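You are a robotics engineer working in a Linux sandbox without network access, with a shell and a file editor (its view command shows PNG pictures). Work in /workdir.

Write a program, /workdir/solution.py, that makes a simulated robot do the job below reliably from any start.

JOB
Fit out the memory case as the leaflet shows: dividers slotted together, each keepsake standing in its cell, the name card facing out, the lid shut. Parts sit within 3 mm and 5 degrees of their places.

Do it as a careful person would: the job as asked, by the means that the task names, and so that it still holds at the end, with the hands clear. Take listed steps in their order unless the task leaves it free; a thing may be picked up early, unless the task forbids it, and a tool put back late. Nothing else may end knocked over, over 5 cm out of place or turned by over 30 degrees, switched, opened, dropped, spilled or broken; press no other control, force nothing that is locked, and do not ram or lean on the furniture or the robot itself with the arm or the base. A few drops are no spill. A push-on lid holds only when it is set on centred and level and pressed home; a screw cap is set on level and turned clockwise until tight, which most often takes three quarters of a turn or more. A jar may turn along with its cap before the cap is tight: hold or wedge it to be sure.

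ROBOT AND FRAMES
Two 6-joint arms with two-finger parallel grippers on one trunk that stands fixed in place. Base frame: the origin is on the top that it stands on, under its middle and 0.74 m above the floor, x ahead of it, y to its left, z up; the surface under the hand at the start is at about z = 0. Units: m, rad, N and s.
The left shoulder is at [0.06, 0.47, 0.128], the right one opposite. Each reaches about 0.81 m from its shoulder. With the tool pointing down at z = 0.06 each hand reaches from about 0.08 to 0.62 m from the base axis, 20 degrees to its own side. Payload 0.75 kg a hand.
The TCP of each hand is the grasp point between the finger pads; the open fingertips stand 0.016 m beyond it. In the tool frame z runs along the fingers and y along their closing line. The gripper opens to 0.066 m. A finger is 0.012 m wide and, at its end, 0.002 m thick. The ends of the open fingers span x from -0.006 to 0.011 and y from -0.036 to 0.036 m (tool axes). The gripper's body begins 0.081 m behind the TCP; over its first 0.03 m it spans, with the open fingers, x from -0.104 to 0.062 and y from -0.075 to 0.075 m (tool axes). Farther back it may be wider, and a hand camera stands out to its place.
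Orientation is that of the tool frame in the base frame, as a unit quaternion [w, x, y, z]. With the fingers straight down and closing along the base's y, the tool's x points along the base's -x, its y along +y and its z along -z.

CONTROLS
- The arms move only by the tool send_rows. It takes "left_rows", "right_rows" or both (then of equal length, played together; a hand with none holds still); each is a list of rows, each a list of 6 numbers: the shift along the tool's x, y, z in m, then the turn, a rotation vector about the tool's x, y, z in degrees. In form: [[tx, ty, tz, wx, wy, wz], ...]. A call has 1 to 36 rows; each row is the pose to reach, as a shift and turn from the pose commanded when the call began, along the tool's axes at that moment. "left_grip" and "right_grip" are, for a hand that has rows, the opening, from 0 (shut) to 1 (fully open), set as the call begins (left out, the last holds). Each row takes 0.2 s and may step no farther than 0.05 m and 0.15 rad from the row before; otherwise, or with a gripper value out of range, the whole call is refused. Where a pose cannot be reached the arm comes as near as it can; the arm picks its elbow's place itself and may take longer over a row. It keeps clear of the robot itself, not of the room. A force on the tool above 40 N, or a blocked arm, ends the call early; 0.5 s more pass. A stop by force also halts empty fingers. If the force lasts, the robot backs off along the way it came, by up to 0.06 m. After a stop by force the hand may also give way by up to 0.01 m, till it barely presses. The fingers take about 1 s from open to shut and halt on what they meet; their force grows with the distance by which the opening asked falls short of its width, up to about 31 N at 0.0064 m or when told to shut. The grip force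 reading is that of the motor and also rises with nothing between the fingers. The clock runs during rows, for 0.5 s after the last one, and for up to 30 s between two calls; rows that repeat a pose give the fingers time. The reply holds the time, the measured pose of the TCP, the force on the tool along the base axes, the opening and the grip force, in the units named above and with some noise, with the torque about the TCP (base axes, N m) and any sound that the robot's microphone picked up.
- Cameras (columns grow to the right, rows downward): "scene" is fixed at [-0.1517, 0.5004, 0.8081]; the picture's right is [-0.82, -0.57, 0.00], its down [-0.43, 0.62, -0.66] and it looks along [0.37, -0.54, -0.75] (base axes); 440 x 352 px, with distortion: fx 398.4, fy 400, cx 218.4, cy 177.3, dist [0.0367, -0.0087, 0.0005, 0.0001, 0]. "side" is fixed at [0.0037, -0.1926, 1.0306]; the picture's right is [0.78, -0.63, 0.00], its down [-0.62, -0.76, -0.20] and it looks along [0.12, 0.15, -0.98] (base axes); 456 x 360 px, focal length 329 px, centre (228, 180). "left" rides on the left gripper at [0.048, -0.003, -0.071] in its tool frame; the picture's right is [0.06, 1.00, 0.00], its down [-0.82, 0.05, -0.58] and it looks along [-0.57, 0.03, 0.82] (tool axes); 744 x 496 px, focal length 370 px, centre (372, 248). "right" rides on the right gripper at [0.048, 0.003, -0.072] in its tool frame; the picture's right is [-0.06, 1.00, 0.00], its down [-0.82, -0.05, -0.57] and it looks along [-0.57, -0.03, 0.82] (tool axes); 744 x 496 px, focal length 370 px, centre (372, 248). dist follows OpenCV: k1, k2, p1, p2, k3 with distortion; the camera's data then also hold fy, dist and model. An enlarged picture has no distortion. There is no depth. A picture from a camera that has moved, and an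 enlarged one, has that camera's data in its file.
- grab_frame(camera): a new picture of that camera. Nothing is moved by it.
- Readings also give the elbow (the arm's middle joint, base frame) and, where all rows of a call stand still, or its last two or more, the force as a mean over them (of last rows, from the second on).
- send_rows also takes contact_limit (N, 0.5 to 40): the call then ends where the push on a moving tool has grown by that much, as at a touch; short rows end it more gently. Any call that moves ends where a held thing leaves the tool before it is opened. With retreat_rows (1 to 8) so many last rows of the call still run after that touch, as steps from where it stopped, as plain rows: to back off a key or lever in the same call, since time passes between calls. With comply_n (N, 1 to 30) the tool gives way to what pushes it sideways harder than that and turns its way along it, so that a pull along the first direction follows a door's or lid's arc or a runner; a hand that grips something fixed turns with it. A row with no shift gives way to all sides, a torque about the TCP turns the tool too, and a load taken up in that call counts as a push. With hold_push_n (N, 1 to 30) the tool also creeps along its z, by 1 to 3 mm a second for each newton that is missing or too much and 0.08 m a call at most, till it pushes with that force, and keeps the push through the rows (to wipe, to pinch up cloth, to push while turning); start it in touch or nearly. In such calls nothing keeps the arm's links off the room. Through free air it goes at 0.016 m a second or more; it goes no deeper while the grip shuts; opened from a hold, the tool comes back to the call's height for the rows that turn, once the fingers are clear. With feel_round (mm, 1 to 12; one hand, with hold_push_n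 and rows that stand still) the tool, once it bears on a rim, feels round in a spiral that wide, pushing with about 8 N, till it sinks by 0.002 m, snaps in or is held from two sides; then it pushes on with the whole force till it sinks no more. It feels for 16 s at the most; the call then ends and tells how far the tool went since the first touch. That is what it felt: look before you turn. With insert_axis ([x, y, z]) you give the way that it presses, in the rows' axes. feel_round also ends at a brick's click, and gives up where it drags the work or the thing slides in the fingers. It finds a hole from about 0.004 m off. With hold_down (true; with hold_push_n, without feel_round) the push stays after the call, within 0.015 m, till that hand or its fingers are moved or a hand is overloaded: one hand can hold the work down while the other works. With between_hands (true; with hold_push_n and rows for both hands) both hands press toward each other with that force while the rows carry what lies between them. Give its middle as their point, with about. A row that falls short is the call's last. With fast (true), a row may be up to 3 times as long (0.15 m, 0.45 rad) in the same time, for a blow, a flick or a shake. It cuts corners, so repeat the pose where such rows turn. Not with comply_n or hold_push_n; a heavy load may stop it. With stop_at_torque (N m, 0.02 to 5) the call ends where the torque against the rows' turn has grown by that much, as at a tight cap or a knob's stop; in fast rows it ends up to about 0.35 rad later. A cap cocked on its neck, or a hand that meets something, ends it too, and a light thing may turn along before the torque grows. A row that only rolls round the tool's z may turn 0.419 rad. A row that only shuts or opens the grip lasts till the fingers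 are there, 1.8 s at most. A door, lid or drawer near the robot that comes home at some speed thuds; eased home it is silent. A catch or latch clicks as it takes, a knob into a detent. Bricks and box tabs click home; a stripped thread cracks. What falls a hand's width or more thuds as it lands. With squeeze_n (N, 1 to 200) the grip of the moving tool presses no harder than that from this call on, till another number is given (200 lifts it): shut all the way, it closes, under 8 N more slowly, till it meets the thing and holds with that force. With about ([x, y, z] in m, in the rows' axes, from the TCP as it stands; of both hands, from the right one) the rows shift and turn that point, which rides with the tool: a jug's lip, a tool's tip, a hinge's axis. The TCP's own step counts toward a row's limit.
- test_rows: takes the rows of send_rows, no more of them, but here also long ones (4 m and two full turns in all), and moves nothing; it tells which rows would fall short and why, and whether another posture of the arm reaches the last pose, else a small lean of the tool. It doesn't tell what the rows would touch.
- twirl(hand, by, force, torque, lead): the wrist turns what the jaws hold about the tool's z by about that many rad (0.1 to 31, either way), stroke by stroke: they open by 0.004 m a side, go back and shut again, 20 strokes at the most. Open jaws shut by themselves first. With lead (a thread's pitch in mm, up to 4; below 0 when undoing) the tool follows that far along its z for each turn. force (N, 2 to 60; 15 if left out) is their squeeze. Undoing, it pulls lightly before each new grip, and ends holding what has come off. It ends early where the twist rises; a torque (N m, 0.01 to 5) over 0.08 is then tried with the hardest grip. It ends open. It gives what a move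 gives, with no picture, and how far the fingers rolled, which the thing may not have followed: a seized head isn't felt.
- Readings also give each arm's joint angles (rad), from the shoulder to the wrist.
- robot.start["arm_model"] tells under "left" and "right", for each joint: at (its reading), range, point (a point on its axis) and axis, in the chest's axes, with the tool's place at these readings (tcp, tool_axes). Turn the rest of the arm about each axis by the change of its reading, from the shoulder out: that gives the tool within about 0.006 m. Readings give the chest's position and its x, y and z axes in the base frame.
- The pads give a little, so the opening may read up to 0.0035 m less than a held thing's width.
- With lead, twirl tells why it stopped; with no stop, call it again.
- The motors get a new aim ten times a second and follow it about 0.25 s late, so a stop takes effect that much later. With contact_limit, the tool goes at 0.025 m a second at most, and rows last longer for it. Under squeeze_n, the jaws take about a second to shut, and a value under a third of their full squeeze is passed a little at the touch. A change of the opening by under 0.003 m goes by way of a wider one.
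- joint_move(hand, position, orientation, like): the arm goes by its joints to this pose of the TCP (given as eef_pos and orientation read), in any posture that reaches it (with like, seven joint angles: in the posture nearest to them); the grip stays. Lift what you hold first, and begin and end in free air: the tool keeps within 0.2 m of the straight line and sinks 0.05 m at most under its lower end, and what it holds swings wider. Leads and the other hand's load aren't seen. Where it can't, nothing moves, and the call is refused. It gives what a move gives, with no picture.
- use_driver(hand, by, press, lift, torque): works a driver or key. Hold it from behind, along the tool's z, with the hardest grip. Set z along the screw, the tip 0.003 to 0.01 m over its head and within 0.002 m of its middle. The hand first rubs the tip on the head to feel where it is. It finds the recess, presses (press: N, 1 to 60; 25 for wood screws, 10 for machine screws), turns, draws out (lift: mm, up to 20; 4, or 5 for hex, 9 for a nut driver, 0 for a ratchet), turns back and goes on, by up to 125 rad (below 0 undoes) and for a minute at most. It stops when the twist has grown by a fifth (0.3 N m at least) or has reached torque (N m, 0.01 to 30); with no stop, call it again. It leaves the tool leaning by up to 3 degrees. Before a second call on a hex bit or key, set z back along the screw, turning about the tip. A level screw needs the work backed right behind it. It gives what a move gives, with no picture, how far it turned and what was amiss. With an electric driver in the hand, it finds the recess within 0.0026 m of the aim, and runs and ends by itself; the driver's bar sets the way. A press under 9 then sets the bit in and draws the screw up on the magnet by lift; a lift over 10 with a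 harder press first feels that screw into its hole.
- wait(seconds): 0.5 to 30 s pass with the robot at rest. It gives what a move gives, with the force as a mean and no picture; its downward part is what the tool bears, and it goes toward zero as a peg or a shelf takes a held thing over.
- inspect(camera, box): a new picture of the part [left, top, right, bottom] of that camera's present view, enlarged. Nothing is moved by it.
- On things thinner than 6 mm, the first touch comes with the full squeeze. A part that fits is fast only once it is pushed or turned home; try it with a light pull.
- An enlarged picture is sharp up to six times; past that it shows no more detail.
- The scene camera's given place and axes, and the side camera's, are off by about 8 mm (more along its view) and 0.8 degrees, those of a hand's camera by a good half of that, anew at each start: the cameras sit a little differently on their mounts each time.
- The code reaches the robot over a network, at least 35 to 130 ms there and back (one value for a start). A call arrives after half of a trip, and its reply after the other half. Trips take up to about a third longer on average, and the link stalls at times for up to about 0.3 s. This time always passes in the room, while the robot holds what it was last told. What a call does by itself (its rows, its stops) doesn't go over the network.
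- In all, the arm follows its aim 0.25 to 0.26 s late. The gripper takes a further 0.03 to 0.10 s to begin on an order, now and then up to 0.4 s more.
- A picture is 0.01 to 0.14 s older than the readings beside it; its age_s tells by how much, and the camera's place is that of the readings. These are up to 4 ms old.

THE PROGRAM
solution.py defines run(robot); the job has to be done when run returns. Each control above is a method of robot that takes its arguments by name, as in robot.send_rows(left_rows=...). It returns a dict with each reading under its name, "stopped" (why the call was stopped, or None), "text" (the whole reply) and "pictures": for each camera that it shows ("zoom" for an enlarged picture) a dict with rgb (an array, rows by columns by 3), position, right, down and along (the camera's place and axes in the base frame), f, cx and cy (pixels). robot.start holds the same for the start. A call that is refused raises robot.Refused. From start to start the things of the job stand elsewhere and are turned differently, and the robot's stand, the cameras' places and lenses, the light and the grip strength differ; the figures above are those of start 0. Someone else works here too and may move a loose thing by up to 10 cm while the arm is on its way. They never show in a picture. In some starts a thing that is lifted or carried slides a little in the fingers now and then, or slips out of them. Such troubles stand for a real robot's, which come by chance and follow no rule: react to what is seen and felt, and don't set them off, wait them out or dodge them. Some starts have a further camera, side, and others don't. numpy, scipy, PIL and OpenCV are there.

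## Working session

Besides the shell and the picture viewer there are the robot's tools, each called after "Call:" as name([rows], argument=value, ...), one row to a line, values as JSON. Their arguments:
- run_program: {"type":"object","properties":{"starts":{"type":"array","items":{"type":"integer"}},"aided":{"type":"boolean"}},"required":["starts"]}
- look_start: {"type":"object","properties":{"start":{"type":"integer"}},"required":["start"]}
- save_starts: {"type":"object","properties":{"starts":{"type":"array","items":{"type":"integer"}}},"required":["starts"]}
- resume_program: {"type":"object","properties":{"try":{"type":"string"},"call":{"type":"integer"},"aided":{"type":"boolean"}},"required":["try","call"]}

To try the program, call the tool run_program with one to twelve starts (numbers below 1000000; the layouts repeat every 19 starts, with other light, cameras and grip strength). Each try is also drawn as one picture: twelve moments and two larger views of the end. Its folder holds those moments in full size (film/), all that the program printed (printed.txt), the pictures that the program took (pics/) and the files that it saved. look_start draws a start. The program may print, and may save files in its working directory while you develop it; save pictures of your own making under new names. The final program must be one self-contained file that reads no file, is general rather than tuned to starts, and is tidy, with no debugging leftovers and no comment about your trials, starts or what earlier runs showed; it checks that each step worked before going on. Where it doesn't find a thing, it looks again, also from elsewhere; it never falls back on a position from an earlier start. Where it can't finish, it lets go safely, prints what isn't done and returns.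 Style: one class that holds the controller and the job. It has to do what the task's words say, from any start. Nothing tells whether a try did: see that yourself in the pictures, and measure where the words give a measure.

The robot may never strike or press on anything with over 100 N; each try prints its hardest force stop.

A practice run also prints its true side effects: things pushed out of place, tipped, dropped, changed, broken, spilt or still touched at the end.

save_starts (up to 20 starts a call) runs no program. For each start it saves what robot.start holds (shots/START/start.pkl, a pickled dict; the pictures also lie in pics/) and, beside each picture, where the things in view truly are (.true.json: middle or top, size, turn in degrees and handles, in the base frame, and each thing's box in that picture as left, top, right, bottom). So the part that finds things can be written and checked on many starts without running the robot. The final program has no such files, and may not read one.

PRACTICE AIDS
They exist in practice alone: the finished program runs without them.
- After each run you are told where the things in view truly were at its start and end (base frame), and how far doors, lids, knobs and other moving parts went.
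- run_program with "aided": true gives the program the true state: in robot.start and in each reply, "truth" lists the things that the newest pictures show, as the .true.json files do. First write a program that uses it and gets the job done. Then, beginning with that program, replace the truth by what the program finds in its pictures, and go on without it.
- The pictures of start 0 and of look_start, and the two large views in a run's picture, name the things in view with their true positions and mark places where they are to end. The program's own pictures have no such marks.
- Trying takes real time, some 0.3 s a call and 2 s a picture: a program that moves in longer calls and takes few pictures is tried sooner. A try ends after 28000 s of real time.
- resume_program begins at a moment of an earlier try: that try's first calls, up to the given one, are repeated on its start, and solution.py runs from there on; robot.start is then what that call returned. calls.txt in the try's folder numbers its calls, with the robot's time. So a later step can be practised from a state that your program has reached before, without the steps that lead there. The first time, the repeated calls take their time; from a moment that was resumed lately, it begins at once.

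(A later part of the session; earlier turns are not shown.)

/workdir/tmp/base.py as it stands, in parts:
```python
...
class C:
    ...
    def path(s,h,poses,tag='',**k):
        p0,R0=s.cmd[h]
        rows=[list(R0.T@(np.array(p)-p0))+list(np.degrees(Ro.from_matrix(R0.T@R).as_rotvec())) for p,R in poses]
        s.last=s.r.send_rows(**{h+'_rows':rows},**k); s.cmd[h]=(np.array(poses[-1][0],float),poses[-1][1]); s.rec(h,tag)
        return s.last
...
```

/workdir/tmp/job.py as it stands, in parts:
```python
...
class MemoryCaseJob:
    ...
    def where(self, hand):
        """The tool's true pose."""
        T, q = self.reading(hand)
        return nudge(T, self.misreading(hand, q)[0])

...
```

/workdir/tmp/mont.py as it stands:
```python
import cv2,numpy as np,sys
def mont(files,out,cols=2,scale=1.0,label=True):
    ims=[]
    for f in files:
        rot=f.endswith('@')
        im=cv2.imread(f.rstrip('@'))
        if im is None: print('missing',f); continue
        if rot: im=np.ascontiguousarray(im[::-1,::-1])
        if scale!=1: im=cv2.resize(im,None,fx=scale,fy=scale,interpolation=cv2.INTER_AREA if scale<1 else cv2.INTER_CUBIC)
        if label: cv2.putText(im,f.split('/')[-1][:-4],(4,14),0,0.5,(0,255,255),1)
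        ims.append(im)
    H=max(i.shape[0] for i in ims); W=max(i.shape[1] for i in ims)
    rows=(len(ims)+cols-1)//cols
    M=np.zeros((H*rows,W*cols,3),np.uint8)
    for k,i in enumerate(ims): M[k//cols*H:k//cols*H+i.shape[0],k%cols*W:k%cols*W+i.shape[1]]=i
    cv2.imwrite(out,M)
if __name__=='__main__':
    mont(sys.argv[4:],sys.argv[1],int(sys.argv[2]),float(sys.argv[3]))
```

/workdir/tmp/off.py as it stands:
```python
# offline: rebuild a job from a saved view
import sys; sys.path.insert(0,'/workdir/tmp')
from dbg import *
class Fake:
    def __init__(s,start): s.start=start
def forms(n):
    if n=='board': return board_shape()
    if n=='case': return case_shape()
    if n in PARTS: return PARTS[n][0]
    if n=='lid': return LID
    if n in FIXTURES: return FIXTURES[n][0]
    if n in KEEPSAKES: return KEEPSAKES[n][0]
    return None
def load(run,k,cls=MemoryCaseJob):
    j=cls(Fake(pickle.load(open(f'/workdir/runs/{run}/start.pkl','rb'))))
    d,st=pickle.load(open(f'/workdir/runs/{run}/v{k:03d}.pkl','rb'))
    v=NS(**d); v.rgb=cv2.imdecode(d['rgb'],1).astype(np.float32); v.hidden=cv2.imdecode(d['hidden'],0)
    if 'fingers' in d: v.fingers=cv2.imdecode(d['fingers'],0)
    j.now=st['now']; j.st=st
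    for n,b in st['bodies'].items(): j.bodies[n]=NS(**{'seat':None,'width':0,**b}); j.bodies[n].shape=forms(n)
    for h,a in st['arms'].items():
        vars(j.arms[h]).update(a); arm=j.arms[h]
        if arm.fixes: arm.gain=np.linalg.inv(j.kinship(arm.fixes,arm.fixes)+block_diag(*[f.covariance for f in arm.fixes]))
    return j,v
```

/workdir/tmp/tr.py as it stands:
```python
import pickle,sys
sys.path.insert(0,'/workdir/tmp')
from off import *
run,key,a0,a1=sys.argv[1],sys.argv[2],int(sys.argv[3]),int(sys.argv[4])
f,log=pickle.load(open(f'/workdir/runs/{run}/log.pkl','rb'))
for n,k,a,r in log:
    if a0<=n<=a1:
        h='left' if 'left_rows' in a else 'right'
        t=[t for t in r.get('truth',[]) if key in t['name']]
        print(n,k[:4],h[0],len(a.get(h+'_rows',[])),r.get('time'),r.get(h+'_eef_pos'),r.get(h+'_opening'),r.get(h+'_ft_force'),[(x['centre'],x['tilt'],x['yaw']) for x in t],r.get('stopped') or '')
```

Call:
run_program(starts=[0,6], aided=true)

```text
start 0: the program ran to its end; ended at 592 s after 421 calls; force stops 0; side effects: none; picture: runs/015_start0/film.png
truly, at the start (base frame, m): long divider middle [0.185, 0.245, 0.021], turned -90.0 degrees; short divider middle [0.185, -0.245, 0.021], turned -90.0 degrees; long divider middle [0.232, 0.245, 0.021], turned -90.0 degrees; short divider middle [0.232, -0.245, 0.021], turned -90.0 degrees; model lighthouse middle [0.137, -0.149, 0.018], turned 13.0 degrees; little sand jar middle [0.265, -0.319, 0.022], turned 72.0 degrees; sea urchin shell middle [0.402, 0.091, 0.017], turned -29.0 degrees; pocket compass middle [0.384, -0.34, 0.013], turned 33.0 degrees; beach pebble middle [0.138, 0.045, 0.012], turned 6.0 degrees; model buoy middle [0.163, -0.35, 0.021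], turned 86.0 degrees; kite string reel middle [0.324, -0.279, 0.019], turned 2.0 degrees; larch cone middle [0.238, -0.383, 0.022], turned -100.0 degrees; green-topped film tub middle [0.064, 0.143, 0.015], turned -105.0 degrees; glazed lid middle [0.358, 0.25, 0.021], turned -90.0 degrees; seaside name card middle [0.285, -0.21, 0.022], turned -90.0 degrees; memory case middle [0.262, -0.015, 0.028], turned -90.0 degrees
truly, at the end (base frame, m): long divider middle [0.238, -0.015, 0.026], turned -90.0 degrees; short divider middle [0.264, -0.052, 0.026], turned 178.0 degrees; long divider middle [0.29, -0.016, 0.026], turned -90.0 degrees; short divider middle [0.264, 0.02, 0.026], turned 179.0 degrees; model lighthouse middle [0.316, 0.057, 0.027], turned -47.0 degrees; little sand jar middle [0.316, -0.015, 0.027], turned 42.0 degrees; sea urchin shell middle [0.318, -0.089, 0.022], turned -15.0 degrees; pocket compass middle [0.265, 0.056, 0.018], turned 19.0 degrees; beach pebble middle [0.263, -0.016, 0.021], turned -39.0 degrees; model buoy middle [0.264, -0.088, 0.026], turned 86.0 degrees; kite string reel middle [0.211, 0.057, 0.024], turned -27.0 degrees; larch cone middle [0.213, -0.016, 0.027], turned -115.0 degrees; green-topped film tub middle [0.211, -0.085, 0.026], turned -15.0 degrees; glazed lid middle [0.265, -0.017, 0.059], turned -90.0 degrees; seaside name card middle [0.178, -0.015, 0.028], turned -90.0 degrees; pink twine spool middle [0.625, -0.55, 0.025], turned 90.0 degrees
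2.22, 1.0, 302.86] ([0.2, -0.1, 0.0], 'tilt', 0) 
   grasp 28.6 of 30.0 13.3 [ 0.16  0.56 -0.08  0.09  0.16  0.09] call 305
   above True 28.6 view 82
   put [ 2.14 -0.4  -0.03  0.11 -0.41 -0.02] [-2.1, -7.3, 2.7] call 315
   sight v83 moved 0.9 [1261.43, 2.15, 1.0, 186.81] ([0.5, 0.2, 0.0], 'tilt', 0) 
   off 0.9
film tub call 319 t 445.3
   sight v84 moved 0.5 [2115.35, 2.34, 1.0, 49.8] ([0.2, 0.7, 0.0], 'tilt', 0) 
   sight v85 moved 0.2 [2108.65, 2.38, 1.0, 32.26] ([-0.0, 0.6, 0.0], 'tilt', 0) 
   grasp 30.1 of 32.4 12.9 [ 0.56 -0.68 -0.5  -0.04 -0.06  0.24] call 330
   above True 30.1 view 86
   put [ 0.28 -0.64  0.06 -0.31  0.03  0.02] [4.7, -17.7, 1.6] call 338
   sight v87 moved 3.3 [2312.16, 2.64, 1.0, 69.81] ([-0.2, 0.2, 0.0], 'tilt', 0) UNLOCATED
   off 3.2
   sight v88 moved 0.2 [2186.84, 2.68, 1.0, 5.8] ([-0.1, 0.3, 0.0], 'tilt', 0) UNLOCATED
   sight v89 moved 1.6 [2083.51, 2.57, 1.0, 4.42] ([-0.2, -1.2, 0.0], 'tilt', 0) 
   grasp 29.9 of 32.4 13.3 [ 1.17  0.47  2.68  0.16  0.04 -0.16] call 353
   above True 29.9 view 90
   put [-0.43  1.18  0.24  0.46 -0.18 -0.14] [-2.1, -2.4, 6.5] call 365
   sight v91 moved 1.0 [2341.97, 2.85, 1.0, 11.49] ([-0.4, -0.5, 0.0], 'tilt', 0) 
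   off 1.4
name card call 369 t 514.8
   grasp 0.0009 30.6 [ 1.12  0.    0.89 -0.06  0.12 -0.01]
      own 0 change [ 1.04  1.07 -0.46  0.32 -0.07 -0.01] y -1.04
       [[0.8, -2.2, 43.9], [0.7, -2.2, 43.4]] [1.9, 3.7, 0.4] [0.3, -3.3, 0.9] call 382 view 94
      own 0 change [ 1.29 -1.11 -0.49 -0.01 -0.16 -0.02] y -2.32
       [[2.1, -0.1, 14.5], [1.9, -0.1, 14.4]] [1.5, 3.0, 0.1] [1.5, 8.5, -0.9] call 390 view 96
       [[0.4, 0.3, 0.4], [0.3, 0.3, 0.4]] [1.1, 1.7, 0.7] [-0.7, -2.2, -1.0] call 394 view 97
lid call 394 t 548.4
   sight v98 moved 0.5 None ([0.3, 0.4, -0.4], 'tilt', 0) 
   sight v99 moved 0.0 None ([0.3, 0.4, -0.4], 'tilt', 0) 
   grasp 21.1 of 22.4 31.4 [ 0.32 -0.21  0.03 -0.3   0.19  0.26] call 403
       [[-1.5, -0.7, 18.0], [-0.7, -0.7, 19.3], [-1.6, -1.4, 19.8], [-0.7, -1.4, 21.1]] [-5.3, 12.0, -5.6] [-0.4, -5.5, -2.6] call 408 view 101
      change [-0.79  0.16 -0.41 -0.32  0.16 -0.16]
       [[1.1, -0.9, -1.6], [1.1, -0.9, -1.3], [1.1, -0.9, -1.5], [1.1, -0.9, -1.2]] [-5.6, 14.0, 0.8] [-0.3, -4.1, -0.8] call 415 view 103
      change [-0.19  0.17 -0.    0.32  0.27  0.27]
       [[1.2, -0.8, -1.7], [1.2, -0.8, -1.3], [1.2, -0.8, -1.6], [1.2, -0.8, -1.2]] [-0.4, 0.1, -3.7] [0.6, -2.8, 0.2] call 419 view 104
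calls 421 views 104 robot time 591.6 real 970

start 6: the program ran to its end; ended at 773 s after 550 calls; force stops 0; side effects: none; picture: runs/015_start6/film.png
truly, at the start (base frame, m): long divider middle [0.185, 0.245, 0.021], turned -90.0 degrees; short divider middle [0.185, -0.245, 0.021], turned -90.0 degrees; long divider middle [0.232, 0.245, 0.021], turned -90.0 degrees; short divider middle [0.232, -0.245, 0.021], turned -90.0 degrees; model lighthouse middle [0.458, -0.087, 0.02], turned 98.0 degrees; little sand jar middle [0.105, -0.289, 0.016], turned 155.0 degrees; sea urchin shell middle [0.323, -0.198, 0.017], turned 173.0 degrees; pocket compass middle [0.457, -0.254, 0.011], turned -86.0 degrees; beach pebble middle [0.138, -0.21, 0.012], turned -131.0 degrees; model buoy middle [0.399, -0.353, 0.021], turned -122.0 degrees; kite string reel middle [0.226, -0.365, 0.019], turned -35.0 degrees; larch cone middle [0.505, -0.355, 0.016], turned -170.0 degrees; green-topped film tub middle [0.342, 0.176, 0.021], turned -14.0 degrees; glazed lid middle [0.42, 0.329, 0.02], turned -14.0 degrees; seaside name card middle [0.285, -0.21, 0.022], turned -90.0 degrees; memory case middle [0.262, -0.015, 0.028], turned -90.0 degrees
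truly, at the end (base frame, m): long divider middle [0.377, -0.365, 0.021], turned -83.0 degrees; short divider middle [0.406, -0.39, 0.036], turned -170.0 degrees; long divider middle [0.429, -0.346, 0.021], turned -86.0 degrees; short divider middle [0.396, -0.311, 0.036], turned -177.0 degrees; model lighthouse middle [0.318, 0.056, 0.027], turned -5.0 degrees; little sand jar middle [0.317, -0.016, 0.027], turned 81.0 degrees; sea urchin shell middle [0.317, -0.087, 0.022], turned 144.0 degrees; pocket compass middle [0.266, 0.056, 0.018], turned -56.0 degrees; beach pebble middle [0.264, -0.016, 0.021], turned -179.0 degrees; model buoy middle [0.265, -0.089, 0.026], turned -155.0 degrees; kite string reel middle [0.213, 0.054, 0.024], turned -65.0 degrees; larch cone middle [0.213, -0.015, 0.027], turned 175.0 degrees; green-topped film tub middle [0.212, -0.086, 0.026], turned 44.0 degrees; glazed lid middle [0.264, -0.017, 0.059], turned -90.0 degrees; seaside name card middle [0.18, -0.017, 0.028], turned -90.0 degrees; folded cream baby top middle [0.402, 0.736, 0.034], turned -89.0 degrees
6] [-1.4, -1.0, 8.1] call 440
   sight v106 moved 0.9 [1273.98, 2.14, 1.0, 79.91] ([0.1, 0.5, 0.0], 'tilt', 0) 
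   off 0.9
film tub call 444 t 625.3
   sight v107 moved 0.5 [2292.42, 2.5, 1.0, -3.61] ([-0.5, 0.5, 0.0], 'tilt', 0) 
   sight v108 moved 0.2 [2257.88, 2.45, 1.0, -3.77] ([-0.3, 0.4, 0.0], 'tilt', 0) 
   grasp 29.9 of 32.4 12.3 [-0.3   0.3  -0.04  0.07  0.08 -0.05] call 455
   above True 29.9 view 109
   put [ 0.92  0.07 -0.32 -0.03 -0.11  0.15] [4.1, -12.6, 6.6] call 465
   sight v110 moved 2.3 [2172.06, 2.37, 1.0, 62.97] ([-1.3, -0.2, 0.0], 'tilt', 0) 
   off 2.1
   sight v111 moved 0.2 [2132.04, 2.33, 0.95, 51.98] ([-1.3, -0.1, 0.0], 'tilt', 0) 
   sight v112 moved 0.1 [2063.53, 2.35, 0.91, 38.92] ([-1.5, -0.0, 0.0], 'tilt', 0) 
   grasp 29.9 of 32.4 15.8 [ 0.44 -0.5   6.77 -0.57 -0.18 -0.1 ] call 479
   above True 29.9 view 113
   put [ 0.27 -0.31  0.05 -0.27 -0.18 -0.16] [2.8, -10.4, 8.6] call 490
   sight v114 moved 1.0 [2139.71, 2.4, 0.94, 35.06] ([-0.9, -0.3, 0.0], 'tilt', 0) 
   off 1.5
name card call 494 t 685.0
   grasp 0.0007 32.8 [ 0.23  0.    0.43  0.05 -0.04  0.13]
      own 0 change [ 0.83 -1.42 -1.64  0.    0.05  0.01] y -0.83
       [[0.2, -1.3, 44.4], [0.2, -1.3, 44.2]] [1.8, 4.7, 0.6] [-0.3, 0.9, 2.7] call 505 view 117
      own 0 change [ 0.27 -0.32  0.2  -0.33  0.03 -0.01] y -1.1
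       [[2.0, 0.1, 14.3], [1.8, 0.1, 13.9]] [0.2, 3.1, 1.1] [1.1, 11.6, -1.1] call 512 view 119
       [[0.2, -0.5, 0.8], [0.2, -0.5, 0.8]] [0.9, 3.7, -0.1] [-1.3, -1.8, -3.2] call 516 view 120
lid call 516 t 719.2
   sight v121 moved 0.3 None ([-0.5, 0.4, 0.5], 'tilt', 2) 
   sight v122 moved 0.0 None ([-0.5, 0.4, 0.5], 'tilt', 2) 
   grasp 21.2 of 22.4 32.7 [ 0.99  0.08  0.24 -0.15 -0.2  -0.01] call 529
       [[4.9, 2.9, 16.9], [2.0, 2.9, 20.2], [4.9, 5.1, 20.3], [1.9, 5.0, 23.7]] [-4.9, 11.8, -3.1] [-2.4, -5.4, -2.7] call 534 view 124
      change [-0.16  0.13 -0.5  -0.26 -0.06  0.04]
       [[6.9, -1.0, -1.1], [5.2, -1.0, -1.1], [6.8, 0.2, 5.5], [5.1, 0.2, 5.5]] [-3.7, 10.9, 0.4] [-0.8, -3.7, -2.0] call 538 view 126
      change [ 0.33  0.09  0.05  0.3  -1.09  0.04]
       [[-0.4, -1.1, -1.4], [-0.5, -1.1, -1.3], [-0.4, -1.0, -1.7], [-0.5, -1.0, -1.6]] [5.7, -15.1, 0.0] [-1.2, -2.4, -1.4] call 544 view 128
      change [ 0.12  0.21  0.2  -0.04  0.22 -0.14]
       [[-0.3, -0.7, -1.7], [-0.2, -0.7, -1.4], [-0.3, -0.8, -1.8], [-0.2, -0.8, -1.5]] [0.1, -0.2, -2.7] [-1.3, -2.0, -1.5] call 548 view 129
calls 550 views 129 robot time 773.4 real 1304
```

View /workdir/runs/015_start6/film.png

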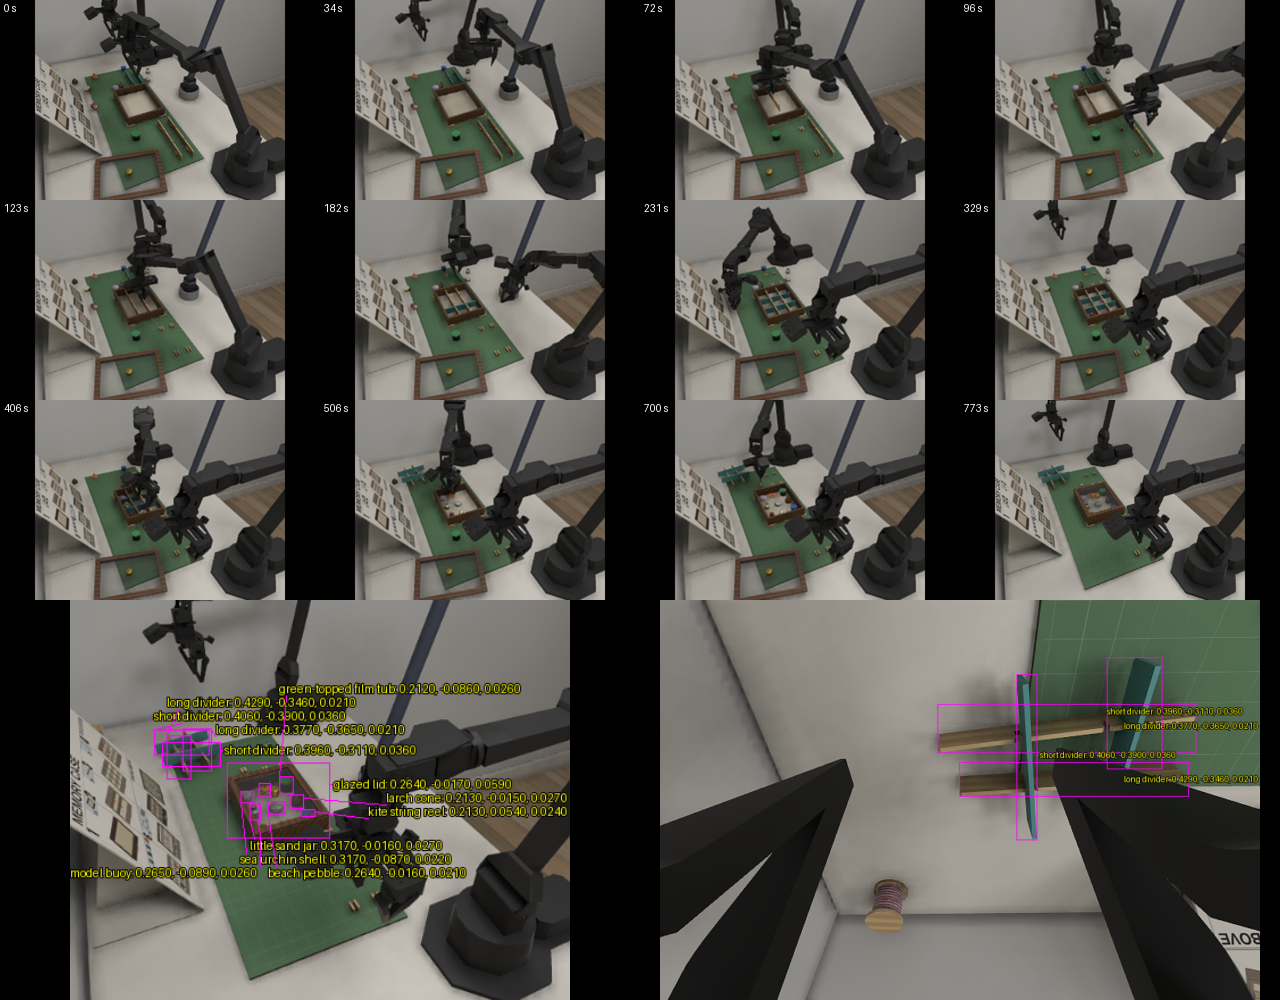

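```bash
cd /workdir && cut -c1-190 runs/015_start6/printed.txt | head -170
```

```text
   spot v3 left  [('larch cone', ([174.1, -647.6, -6.0], 'tilt', 0)), ('film tub', ([-0.8, 0.0, 0.0], 'tilt', 0))]
   spot v4 right  [('lighthouse', ([1.6, 0.1, 0.2], 'tilt', 29)), ('shell', ([-0.1, -0.1, 0.0], 'tilt', 0)), ('buoy', ([-0.1, 0.2, 0.0], 'tilt', 0))]
   spot v7 left  []
   spot v8 left  [('lid', ([-0.5, 0.7, 0.2], 'tilt', 2))]
   spot v9 left  [('sand jar', ([0.9, 1.4, 0.0], 'tilt', 0)), ('pebble', ([1.4, 0.4, 1.0], 'tilt', 17))]
   spot v10 right  [('reel', ([-0.1, 0.2, 0.0], 'tilt', 0)), ('larch cone', ([0.2, 0.2, 0.0], 'tilt', 0))]
   spot v11 right  [('compass', ([-0.4, 0.0, -0.0], 'tilt', 17))]
far long divider call 17 t 48.5
   grasp 0.0032 32.8 [ 0.89  0.    0.42 -0.07  0.27  0.33]
      own [ 0.73 89.  ] change [-0.7  -0.34  0.13  0.07 -0.1   0.38] y -0.7
       [[1.9, 5.0, 42.5], [0.3, 4.9, 47.5]] [-4.5, 9.2, -1.2] [1.2, 5.6, 0.5] call 30 view 14
   rim
      own [ 0.78 91.  ] change [ 0.15  0.09  0.66 -0.35 -0.13  0.08] y -0.56
       [[0.6, 0.3, 25.2], [1.1, 0.3, 26.1]] [7.2, -15.6, -0.3] [1.1, 3.3, -0.1] call 35 view 16
   gate
      own [ 0.8 91. ] change [ 0.23 -0.08  0.01  0.05 -0.17  0.16] y -0.33
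       [[-0.1, -0.3, 17.0], [-0.0, -0.3, 17.3]] [2.8, -5.5, 1.3] [1.8, 3.8, -0.2] call 42 view 18
   home
      own [ 0.44 41.  ] change [ 0.16 -0.16 -0.2   0.06 -0.16 -0.18] y -0.16
       [[0.7, -0.8, -0.2], [0.6, -0.8, -0.1]] [1.3, -3.7, 6.7] [-0.1, 3.3, -0.8] call 45 view 20
       [[0.3, -1.0, 0.1], [0.7, -1.0, -0.1]] [0.0, -1.9, -3.1] [0.6, 3.5, 0.1] call 49 view 21
near long divider call 49 t 91.2
   grasp 0.0032 33.4 [0.28 0.   0.06 0.22 0.17 0.28]
      own [  0.82 106.  ] change [-0.68 -0.8   0.5  -0.21 -0.08  0.35] y -0.68
       [[0.6, 3.8, 39.6], [-0.3, 3.7, 43.8]] [-3.6, 10.2, -0.1] [0.8, 4.3, 1.1] call 62 view 24
   rim
      own [  0.84 102.  ] change [ 0.24  0.17  0.27 -0.92 -0.09  0.02] y -0.44
       [[0.4, -0.1, 28.7], [0.3, -0.1, 27.6]] [4.9, -13.7, -1.5] [1.6, 3.5, 0.0] call 66 view 26
   gate
      own [  0.89 108.  ] change [-0.02  0.04 -0.2  -0.22 -0.06  0.18] y -0.46
       [[-0.1, -0.1, 20.1], [0.1, -0.1, 19.6]] [-1.4, 3.5, 1.1] [0.9, 3.3, 0.2] call 73 view 28
   home
      own [ 0.61 70.  ] change [ 0.12  0.56 -0.21  0.06 -0.12 -0.11] y -0.34
       [[0.2, -0.7, 0.2], [0.6, -0.7, 0.0]] [0.2, -1.4, 3.4] [1.5, 2.7, -0.2] call 76 view 30
       [[0.1, -0.8, 0.1], [1.0, -0.8, -0.2]] [-0.1, 0.6, -3.5] [0.9, 2.5, -0.7] call 80 view 31
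left short divider call 80 t 128.2
   grasp 0.0032 32.8 [ 0.04  0.   -0.77  0.13  0.01  0.07]
      own [  0.86 107.  ] change [-0.08  0.55  0.09 -0.26  0.03 -0.2 ] y 0.08
       [[2.6, -0.4, 43.0], [2.7, -0.4, 42.3]] [0.7, 3.4, 0.1] [-2.5, -6.4, 0.2] call 94 view 34
   rim
      own [  0.82 103.  ] change [ 0.3   0.08 -0.1  -0.03 -0.01 -0.07] y -0.22
       [[-1.9, 0.6, 32.2], [0.1, 0.6, 32.7]] [1.5, 2.8, 0.0] [-4.3, -11.1, -1.4] call 101 view 36
   gate
      own [ 0.9 92. ] change [ 0.18  0.54 -0.26  0.01 -0.04 -0.14] y -0.4
       [[-1.0, 0.9, 10.7], [-0.5, 0.9, 11.0]] [0.4, 2.5, 0.3] [-1.7, -2.3, 1.5] call 107 view 38
   home
      own [ 0.91 58.  ] change [-0.12 -0.1  -0.34  0.08  0.02 -0.06] y -0.29
       [[-1.2, 1.3, -0.2], [-0.7, 1.3, 0.7]] [1.2, 1.3, 0.6] [0.4, 1.3, 2.5] call 110 view 40
       [[-0.6, 1.3, -0.5], [-0.9, 1.3, -0.3]] [1.5, 1.3, -0.4] [2.8, 6.7, -2.7] call 114 view 41
right short divider call 114 t 174.6
   grasp 0.0032 32.5 [-0.61  0.   -0.49  0.1  -0.11  0.12]
      own [  0.87 109.  ] change [-0.1   0.89 -0.13 -0.15  0.07 -0.11] y 0.1
       [[1.7, 0.9, 46.8], [2.2, 0.9, 46.0]] [1.0, 4.2, -0.7] [-1.8, -4.2, 1.4] call 127 view 44
   rim
      own [  0.87 104.  ] change [ 0.12 -0.17  0.02 -0.07  0.01 -0.09] y -0.02
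       [[-0.6, 0.8, 32.5], [0.4, 0.8, 31.9]] [1.0, 3.8, 0.4] [-5.2, -7.9, -0.3] call 133 view 46
   gate
      own [ 0.94 75.  ] change [-0.24  0.87  0.17  0.06  0.07 -0.04] y 0.21
       [[-0.5, 0.6, 7.7], [0.3, 0.6, 7.6]] [-0.4, 1.8, 0.2] [1.0, 1.6, 1.7] call 139 view 48
   home
      own [ 0.83 63.  ] change [ 0.42 -0.44 -0.13 -0.1   0.    0.19] y -0.21
       [[0.3, -0.0, -0.1], [0.5, -0.0, -0.4]] [-0.9, 1.7, 0.9] [-0.5, -1.3, 7.5] call 142 view 50
       [[0.3, -0.3, 0.2], [0.2, -0.3, 0.2]] [0.8, 1.8, 0.0] [0.8, 2.1, -2.7] call 146 view 51
lighthouse call 146 t 213.3
   sight v52 moved 1.0 [768.05, 1.51, 1.0, -153.49] ([1.0, -0.2, 0.6], 'tilt', 28) 
   sight v53 moved 0.1 [775.79, 1.56, 1.0, -165.17] ([0.9, -0.1, 0.6], 'tilt', 28) 
   grasp 21.6 of 20.8 15.9 [-0.47 -0.21  0.86  0.24  0.16  0.03] call 154
   above True 21.6 view 54
   put [ 0.85  0.96  0.86  0.11 -0.42 -0.41] [0.8, 0.0, 3.7] call 163
   sight v55 moved 2.7 [847.57, 1.67, 1.0, -132.17] ([-0.5, 0.2, 0.0], 'tilt', 0) 
   off 154.4
   sight v56 moved 0.6 [1049.62, 1.96, 1.0, -82.79] ([0.0, 0.1, 0.0], 'tilt', 0) 
   sight v57 moved 0.1 [1085.34, 2.05, 1.0, -65.51] ([0.1, 0.2, 0.0], 'tilt', 0) 
   grasp 20.5 of 20.8 12.6 [ 0.07  0.07  0.19 -0.04 -0.07  0.12] call 177
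   above True 20.5 view 58
   put [ 0.9   1.22  1.14  0.24 -0.21  0.13] [3.8, 5.9, 2.6] call 185
   sight v59 moved 2.5 [746.57, 1.38, 1.0, -271.23] ([-0.8, 0.8, 0.0], 'tilt', 0) 
   off 2.5
   sight v60 moved 0.8 [881.47, 1.63, 1.0, -177.53] ([-0.0, 0.6, 0.0], 'tilt', 0) 
   sight v61 moved 0.1 [908.93, 1.69, 1.0, -157.1] ([-0.0, 0.6, 0.0], 'tilt', 0) 
   grasp 20.5 of 20.8 16.1 [-1.32 -1.06 -0.04 -0.12  0.08 -0.16] call 204
   above True 20.5 view 62
   put [ 0.82  0.04 -0.23 -0.09 -0.12 -0.06] [1.9, -3.0, 7.8] call 214
   sight v63 moved 1.7 [855.37, 1.58, 1.0, -128.56] ([0.7, -0.1, 0.0], 'tilt', 0) 
   off 1.6
sand jar call 218 t 323.8
   sight v64 moved 0.7 [1086.92, 1.95, 1.0, -337.94] ([0.6, 0.8, 0.0], 'tilt', 0) 
   sight v65 moved 0.1 [1082.97, 1.92, 1.0, -328.73] ([0.5, 0.7, 0.0], 'tilt', 0) 
   grasp 25.9 of 26.4 12.8 [-0.13 -0.33 -0.41  0.   -0.26 -0.47] call 227
   above True 25.9 view 66
   put [-1.13 -0.12 -0.2  -0.08  0.08  0.08] [-2.7, -3.3, 5.5] call 234
   sight v67 moved 0.8 [1087.7, 1.91, 1.0, -93.67] ([0.2, -0.2, 0.0], 'tilt', 0) 
   off 0.8
shell call 238 t 353.1
   sight v68 moved 0.0 [2286.27, 2.88, 1.0, 441.34] ([-0.1, -0.1, 0.0], 'tilt', 0) 
   sight v69 moved 0.1 [2216.18, 2.86, 1.0, 473.14] ([-0.2, -0.1, 0.0], 'tilt', 0) 
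   grasp 33.5 of 34.6 15.6 [ 0.32  0.21 -0.33 -0.1   0.08 -0.1 ] call 247
   above True 33.5 view 70
   put [ 1.04  0.61 -0.66  0.38 -0.33 -0.05] [1.3, 1.4, 4.5] call 255
   sight v71 moved 1.6 [2272.81, 2.83, 1.0, 175.32] ([0.0, 0.3, 0.0], 'tilt', 0) 
   off 1.8
compass call 259 t 379.5
   sight v72 moved 0.3 [948.2, 1.04, 1.0, -416.05] ([-0.1, -0.1, -0.1], 'tilt', 16) 
   sight v73 moved 0.1 [920.18, 1.03, 1.0, -325.18] ([-0.2, -0.1, -0.1], 'tilt', 16) 
   grasp 33.5 of 34.6 16.2 [-0.25  0.58  0.26  0.09  0.09  0.06] call 267
   above True 33.5 view 74
   put [-0.1   0.26  0.04  0.14 -0.26  0.06] [-3.5, -7.8, 3.4] call 275
   sight v75 moved 1.2 [1432.37, 1.63, 0.94, -311.73] ([-0.1, 0.0, 0.0], 'tilt', 0) 
   off 1.2
pebble call 279 t 406.3
   sight v76 moved 2.0 [1827.58, 2.21, 1.0, -138.32] ([-0.5, -0.4, 0.3], 'tilt', 16) 
   sight v77 moved 0.1 [1894.1, 2.36, 1.0, 7.21] ([-0.5, -0.5, 0.3], 'tilt', 16) 
   grasp 34.6 of 35.4 13.1 [ 0.45  0.02  1.38  0.08 -0.14 -0.07] call 289
   above True 34.6 view 78
   put [-0.42 -0.09 -0.5   0.24 -0.03 -0.16] [-1.1, -2.8, 6.0] call 297
   spot v79 right UNLOCATED []
   spot v82 right UNLOCATED []
   spot v83 right UNLOCATED [('pebble', ([0.7, 0.4, 0.0], 'tilt', 0))]
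   sight v83 moved 1001.7 [2109.29, 2.4, 1.0, 639.8] ([0.7, 0.4, 0.0], 'tilt', 0) UNLOCATED
   off 1.8
buoy call 305 t 455.1
   sight v84 moved 1.1 [1182.41, 1.78, 1.0, 268.9] ([-0.6, -0.7, 0.0], 'tilt', 0) UNLOCATED
   sight v85 moved 3.3 [1016.73, 1.56, 1.0, 356.28] ([-0.9, -0.5, 0.0], 'tilt', 0) UNLOCATED
   sight v86 moved 10.0 [994.12, 1.49, 1.0, 352.65] ([8.9, 1.0, 0.0], 'tilt', 0) 
   sight v87 moved 1.1 [995.07, 1.49, 1.0, 273.95] ([10.0, 1.0, 0.0], 'tilt', 0) 
   sight v88 moved 2.2 [868.59, 1.33, 1.0, 352.09] ([12.1, 1.3, 0.0], 'tilt', 0) 
   grasp 29.2 of 31.0 12.7 [ 1.71  0.66  1.66  0.01 -0.22 -0.08] call 323
   above True 29.2 view 89
   put [ 0.21  0.71  1.01  0.05 -0.13  0.17] [-0.7, -0.5, 18.1] call 336
   sight v90 moved 5.3 [1606.88, 2.42, 1.0, 41.19] ([-0.2, -0.4, 0.0], 'tilt', 0) 
   off 5.2
   sight v91 moved 0.1 [1618.28, 2.45, 1.0, 93.24] ([-0.2, -0.3, 0.0], 'tilt', 0) 
   sight v92 moved 0.0 [1605.74, 2.45, 1.0, 235.25] ([-0.3, -0.3, 0.0], 'tilt', 0) 
   grasp 29.5 of 31.0 12.3 [-0.42  4.34  1.95  0.8  -0.47  0.29] call 350
   above True 29.5 view 93
   put [ 0.74 -0.68 -0.93 -0.26 -0.07  0.07] [1.2, 1.1, 7.2] call 363
   sight v94 moved 0.8 [1647.26, 2.45, 1.0, 10.43] ([0.2, 0.3, 0.0], 'tilt', 0) 
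   off 0.7
reel call 367 t 527.8
   sight v95 moved 0.2 [2275.65, 2.7, 1.0, 172.65] ([-0.2, 0.1, 0.0], 'tilt', 0) 
   sight v96 moved 1.3 [2249.75, 2.65, 1.0, 174.35] ([1.1, 0.1, 0.0], 'tilt', 0) UNLOCATED
   grasp 26.3 of 30.2 13.0 [-0.91  0.46  0.01  0.11  0.34 -0.3 ] call 377
   above True 26.3 view 97
   put [ 0.28 -0.32  0.05  0.04  0.    0.05] [-0.7, -3.4, 7.2] call 389
   sight v98 moved 1.9 [2021.65, 2.4, 1.0, 119.67] ([-0.8, 0.2, 0.0], 'tilt', 0) 
   off 1.9
   sight v99 moved 0.3 [2042.97, 2.41, 0.99, 67.77] ([-1.0, 0.4, 0.0], 'tilt', 0) 
   sight v100 moved 0.2 [1983.98, 2.37, 0.98, 99.23] ([-1.0, 0.3, 0.0], 'tilt', 0) 
   grasp 25.9 of 30.2 12.8 [-0.   -2.22  2.7  -0.57 -0.19 -0.12] call 404
   above True 25.9 view 101
   put [ 0.58 -0.08 -0.09  0.08 -0.09 -0.06] [1.4, -2.5, 7.3] call 415
   sight v102 moved 1.0 [2072.43, 2.42, 1.0, 103.03] ([-0.9, 0.5, 0.0], 'tilt', 0) 
   off 1.8
larch cone call 419 t 593.1
   sight v103 moved 3.7 [1014.8, 1.73, 1.0, 151.85] ([3.8, 0.7, 0.0], 'tilt', 0) UNLOCATED
   sight v104 moved 0.5 [957.23, 1.64, 1.0, 107.82] ([4.3, 0.9, 0.0], 'tilt', 0) UNLOCATED
   grasp 28.4 of 30.0 13.2 [ 0.3  -0.17  0.63 -0.01 -0.31 -0.1 ] call 429
   above True 28.4 view 105
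   put [ 0.42  1.2   2.16  0.4  -0.19 -0.06] [-1.4, -1.0, 8.1] call 440
   sight v106 moved 0.9 [1273.98, 2.14, 1.0, 79.91] ([0.1, 0.5, 0.0], 'tilt', 0) 
   off 0.9
film tub call 444 t 625.3
   sight v107 moved 0.5 [2292.42, 2.5, 1.0, -3.61] ([-0.5, 0.5, 0.0], 'tilt', 0) 
   sight v108 moved 0.2 [2257.88, 2.45, 1.0, -3.77] ([-0.3, 0.4, 0.0], 'tilt', 0) 
   grasp 29.9 of 32.4 12.3 [-0.3   0.3  -0.04  0.07  0.08 -0.05] call 455
   above True 29.9 view 109
   put [ 0.92  0.07 -0.32 -0.03 -0.11  0.15] [4.1, -12.6, 6.6] call 465
   sight v110 moved 2.3 [2172.06, 2.37, 1.0, 62.97] ([-1.3, -0.2, 0.0], 'tilt', 0) 
   off 2.1
   sight v111 moved 0.2 [2132.04, 2.33, 0.95, 51.98] ([-1.3, -0.1, 0.0], 'tilt', 0) 
```

```bash
cd /workdir && python3 tmp/mont.py tmp/a.png 3 0.8 runs/015_start6/v076.jpg runs/015_start6/v078.jpg runs/015_start6/v079.jpg runs/015_start6/v082.jpg runs/015_start6/v085.jpg runs/015_start6/v086.jpg; python3 tmp/tr.py 015_start6 "long div" 286 302 | cut -c1-220; python3 - <<'EOF'
import sys; sys.path.insert(0,'/workdir/tmp')
from off import *
f,log=pickle.load(open('/workdir/runs/015_start6/log.pkl','rb'))
for n,k,a,r in log:
    if 295<=n<=300: print(n,{x:y for x,y in a.items() if 'rows' not in x},r.get('right_orientation'),r.get('right_grasp_force'))
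j,v=load('015_start6',78); T=j.where('right'); print(Rotation.from_matrix(T[:3,:3]@np.diag([-1,1,-1])).as_euler('ZYX',degrees=True))
EOF
```

```text
286 send r 1 417.7 [0.1275, -0.2065, 0.0217] 0.0472 [-3.6, -1.7, 14.5] [([0.239, -0.017, 0.026], 0, -90.0), ([0.291, -0.016, 0.026], 0, -90.0)] 
287 send r 1 418.5 [0.1275, -0.2065, 0.0216] 0.0472 [-1.4, -9.4, 12.4] [([0.239, -0.017, 0.026], 0, -90.0), ([0.291, -0.016, 0.026], 0, -90.0)] 
288 send r 1 419.3 [0.1274, -0.2064, 0.0216] 0.0472 [0.6, -5.7, 17.5] [([0.239, -0.017, 0.026], 0, -90.0), ([0.291, -0.016, 0.026], 0, -90.0)] 
289 send r 1 420.9 [0.1247, -0.2034, 0.0204] 0.0346 [-2.2, 0.6, 10.3] [([0.239, -0.017, 0.026], 0, -90.0), ([0.291, -0.016, 0.026], 0, -90.0)] 
290 send r 2 421.9 [0.1243, -0.2024, 0.0342] 0.0346 [-0.7, -0.3, -6.4] [([0.239, -0.017, 0.026], 0, -90.0), ([0.291, -0.016, 0.026], 0, -90.0)] 
291 send r 11 424.7 [0.2612, -0.0106, 0.0852] 0.0346 [-4.7, -9.1, -2.1] [([0.239, -0.017, 0.026], 0, -90.0), ([0.291, -0.016, 0.026], 0, -90.0)] 
292 grab r 0 None None None None [([0.239, -0.017, 0.026], 0, -90.0), ([0.291, -0.016, 0.026], 0, -90.0)] 
293 send r 2 426.2 [0.2629, -0.009, 0.0695] 0.0346 [0.5, 0.8, 2.4] [([0.239, -0.017, 0.026], 0, -90.0), ([0.291, -0.016, 0.026], 0, -90.0)] 
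294 send r 1 427.3 [0.2634, -0.0103, 0.0712] 0.0346 [2.6, 6.1, -3.1] [([0.239, -0.017, 0.026], 0, -90.0), ([0.291, -0.016, 0.026], 0, -90.0)] 
295 send r 5 428.9 [0.2636, -0.0109, 0.0351] 0.0346 [0.0, 1.7, 1.8] [([0.239, -0.017, 0.026], 0, -90.0), ([0.291, -0.016, 0.026], 0, -90.0)] 
296 send r 1 429.7 [0.264, -0.012, 0.0369] 0.0346 [2.0, -0.5, -5.3] [([0.239, -0.017, 0.026], 0, -90.0), ([0.291, -0.016, 0.026], 0, -90.0)] 
297 send r 2 430.7 [0.2638, -0.0113, 0.0334] 0.0346 [-1.1, -2.8, 6.0] [([0.239, -0.017, 0.026], 0, -90.0), ([0.291, -0.016, 0.026], 0, -90.0)] 
298 send r 1 436.2 [0.2637, -0.0113, 0.0321] 0.0414 [-1.4, -0.6, 6.5] [([0.239, -0.016, 0.026], 0, -90.0), ([0.291, -0.016, 0.026], 0, -90.0)] 
299 send r 5 437.9 [0.2632, -0.011, 0.0838] 0.0418 [0.8, 0.2, -4.6] [([0.239, -0.015, 0.077], 1, -90.0), ([0.291, -0.015, 0.077], 1, -90.0)] 
300 send r 1 443.4 [0.2637, -0.0099, 0.0866] 0.0425 [0.7, -0.2, -3.2] [([0.239, -0.014, 0.078], 1, -90.0), ([0.292, -0.014, 0.079], 1, -90.0)] 
301 grab r 0 None None None None [([0.239, -0.014, 0.078], 1, -90.0), ([0.292, -0.014, 0.079], 1, -90.0)] 
302 send r 20 450.6 [0.2408, -0.1425, 0.2134] 0.0436 [4.2, 8.0, 2.1] [([0.255, -0.176, 0.209], 6, 11.0), ([0.245, -0.126, 0.203], 6, 11.0)] 
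295 {} [-0.027, 0.04, 0.998, 0.033] 12.5
296 {} [-0.026, 0.04, 0.998, 0.031] 12.8
297 {} [-0.026, 0.041, 0.998, 0.034] 12.7
298 {'right_grip': 0.7180277349768874, 'squeeze_n': 200} [-0.026, 0.04, 0.998, 0.033] 0.1
299 {} [-0.027, 0.035, 0.998, 0.037] 0.0
300 {'right_grip': 1.0} [-0.026, 0.035, 0.998, 0.04] 0.0
[-1.724  0.521 -0.431]
```

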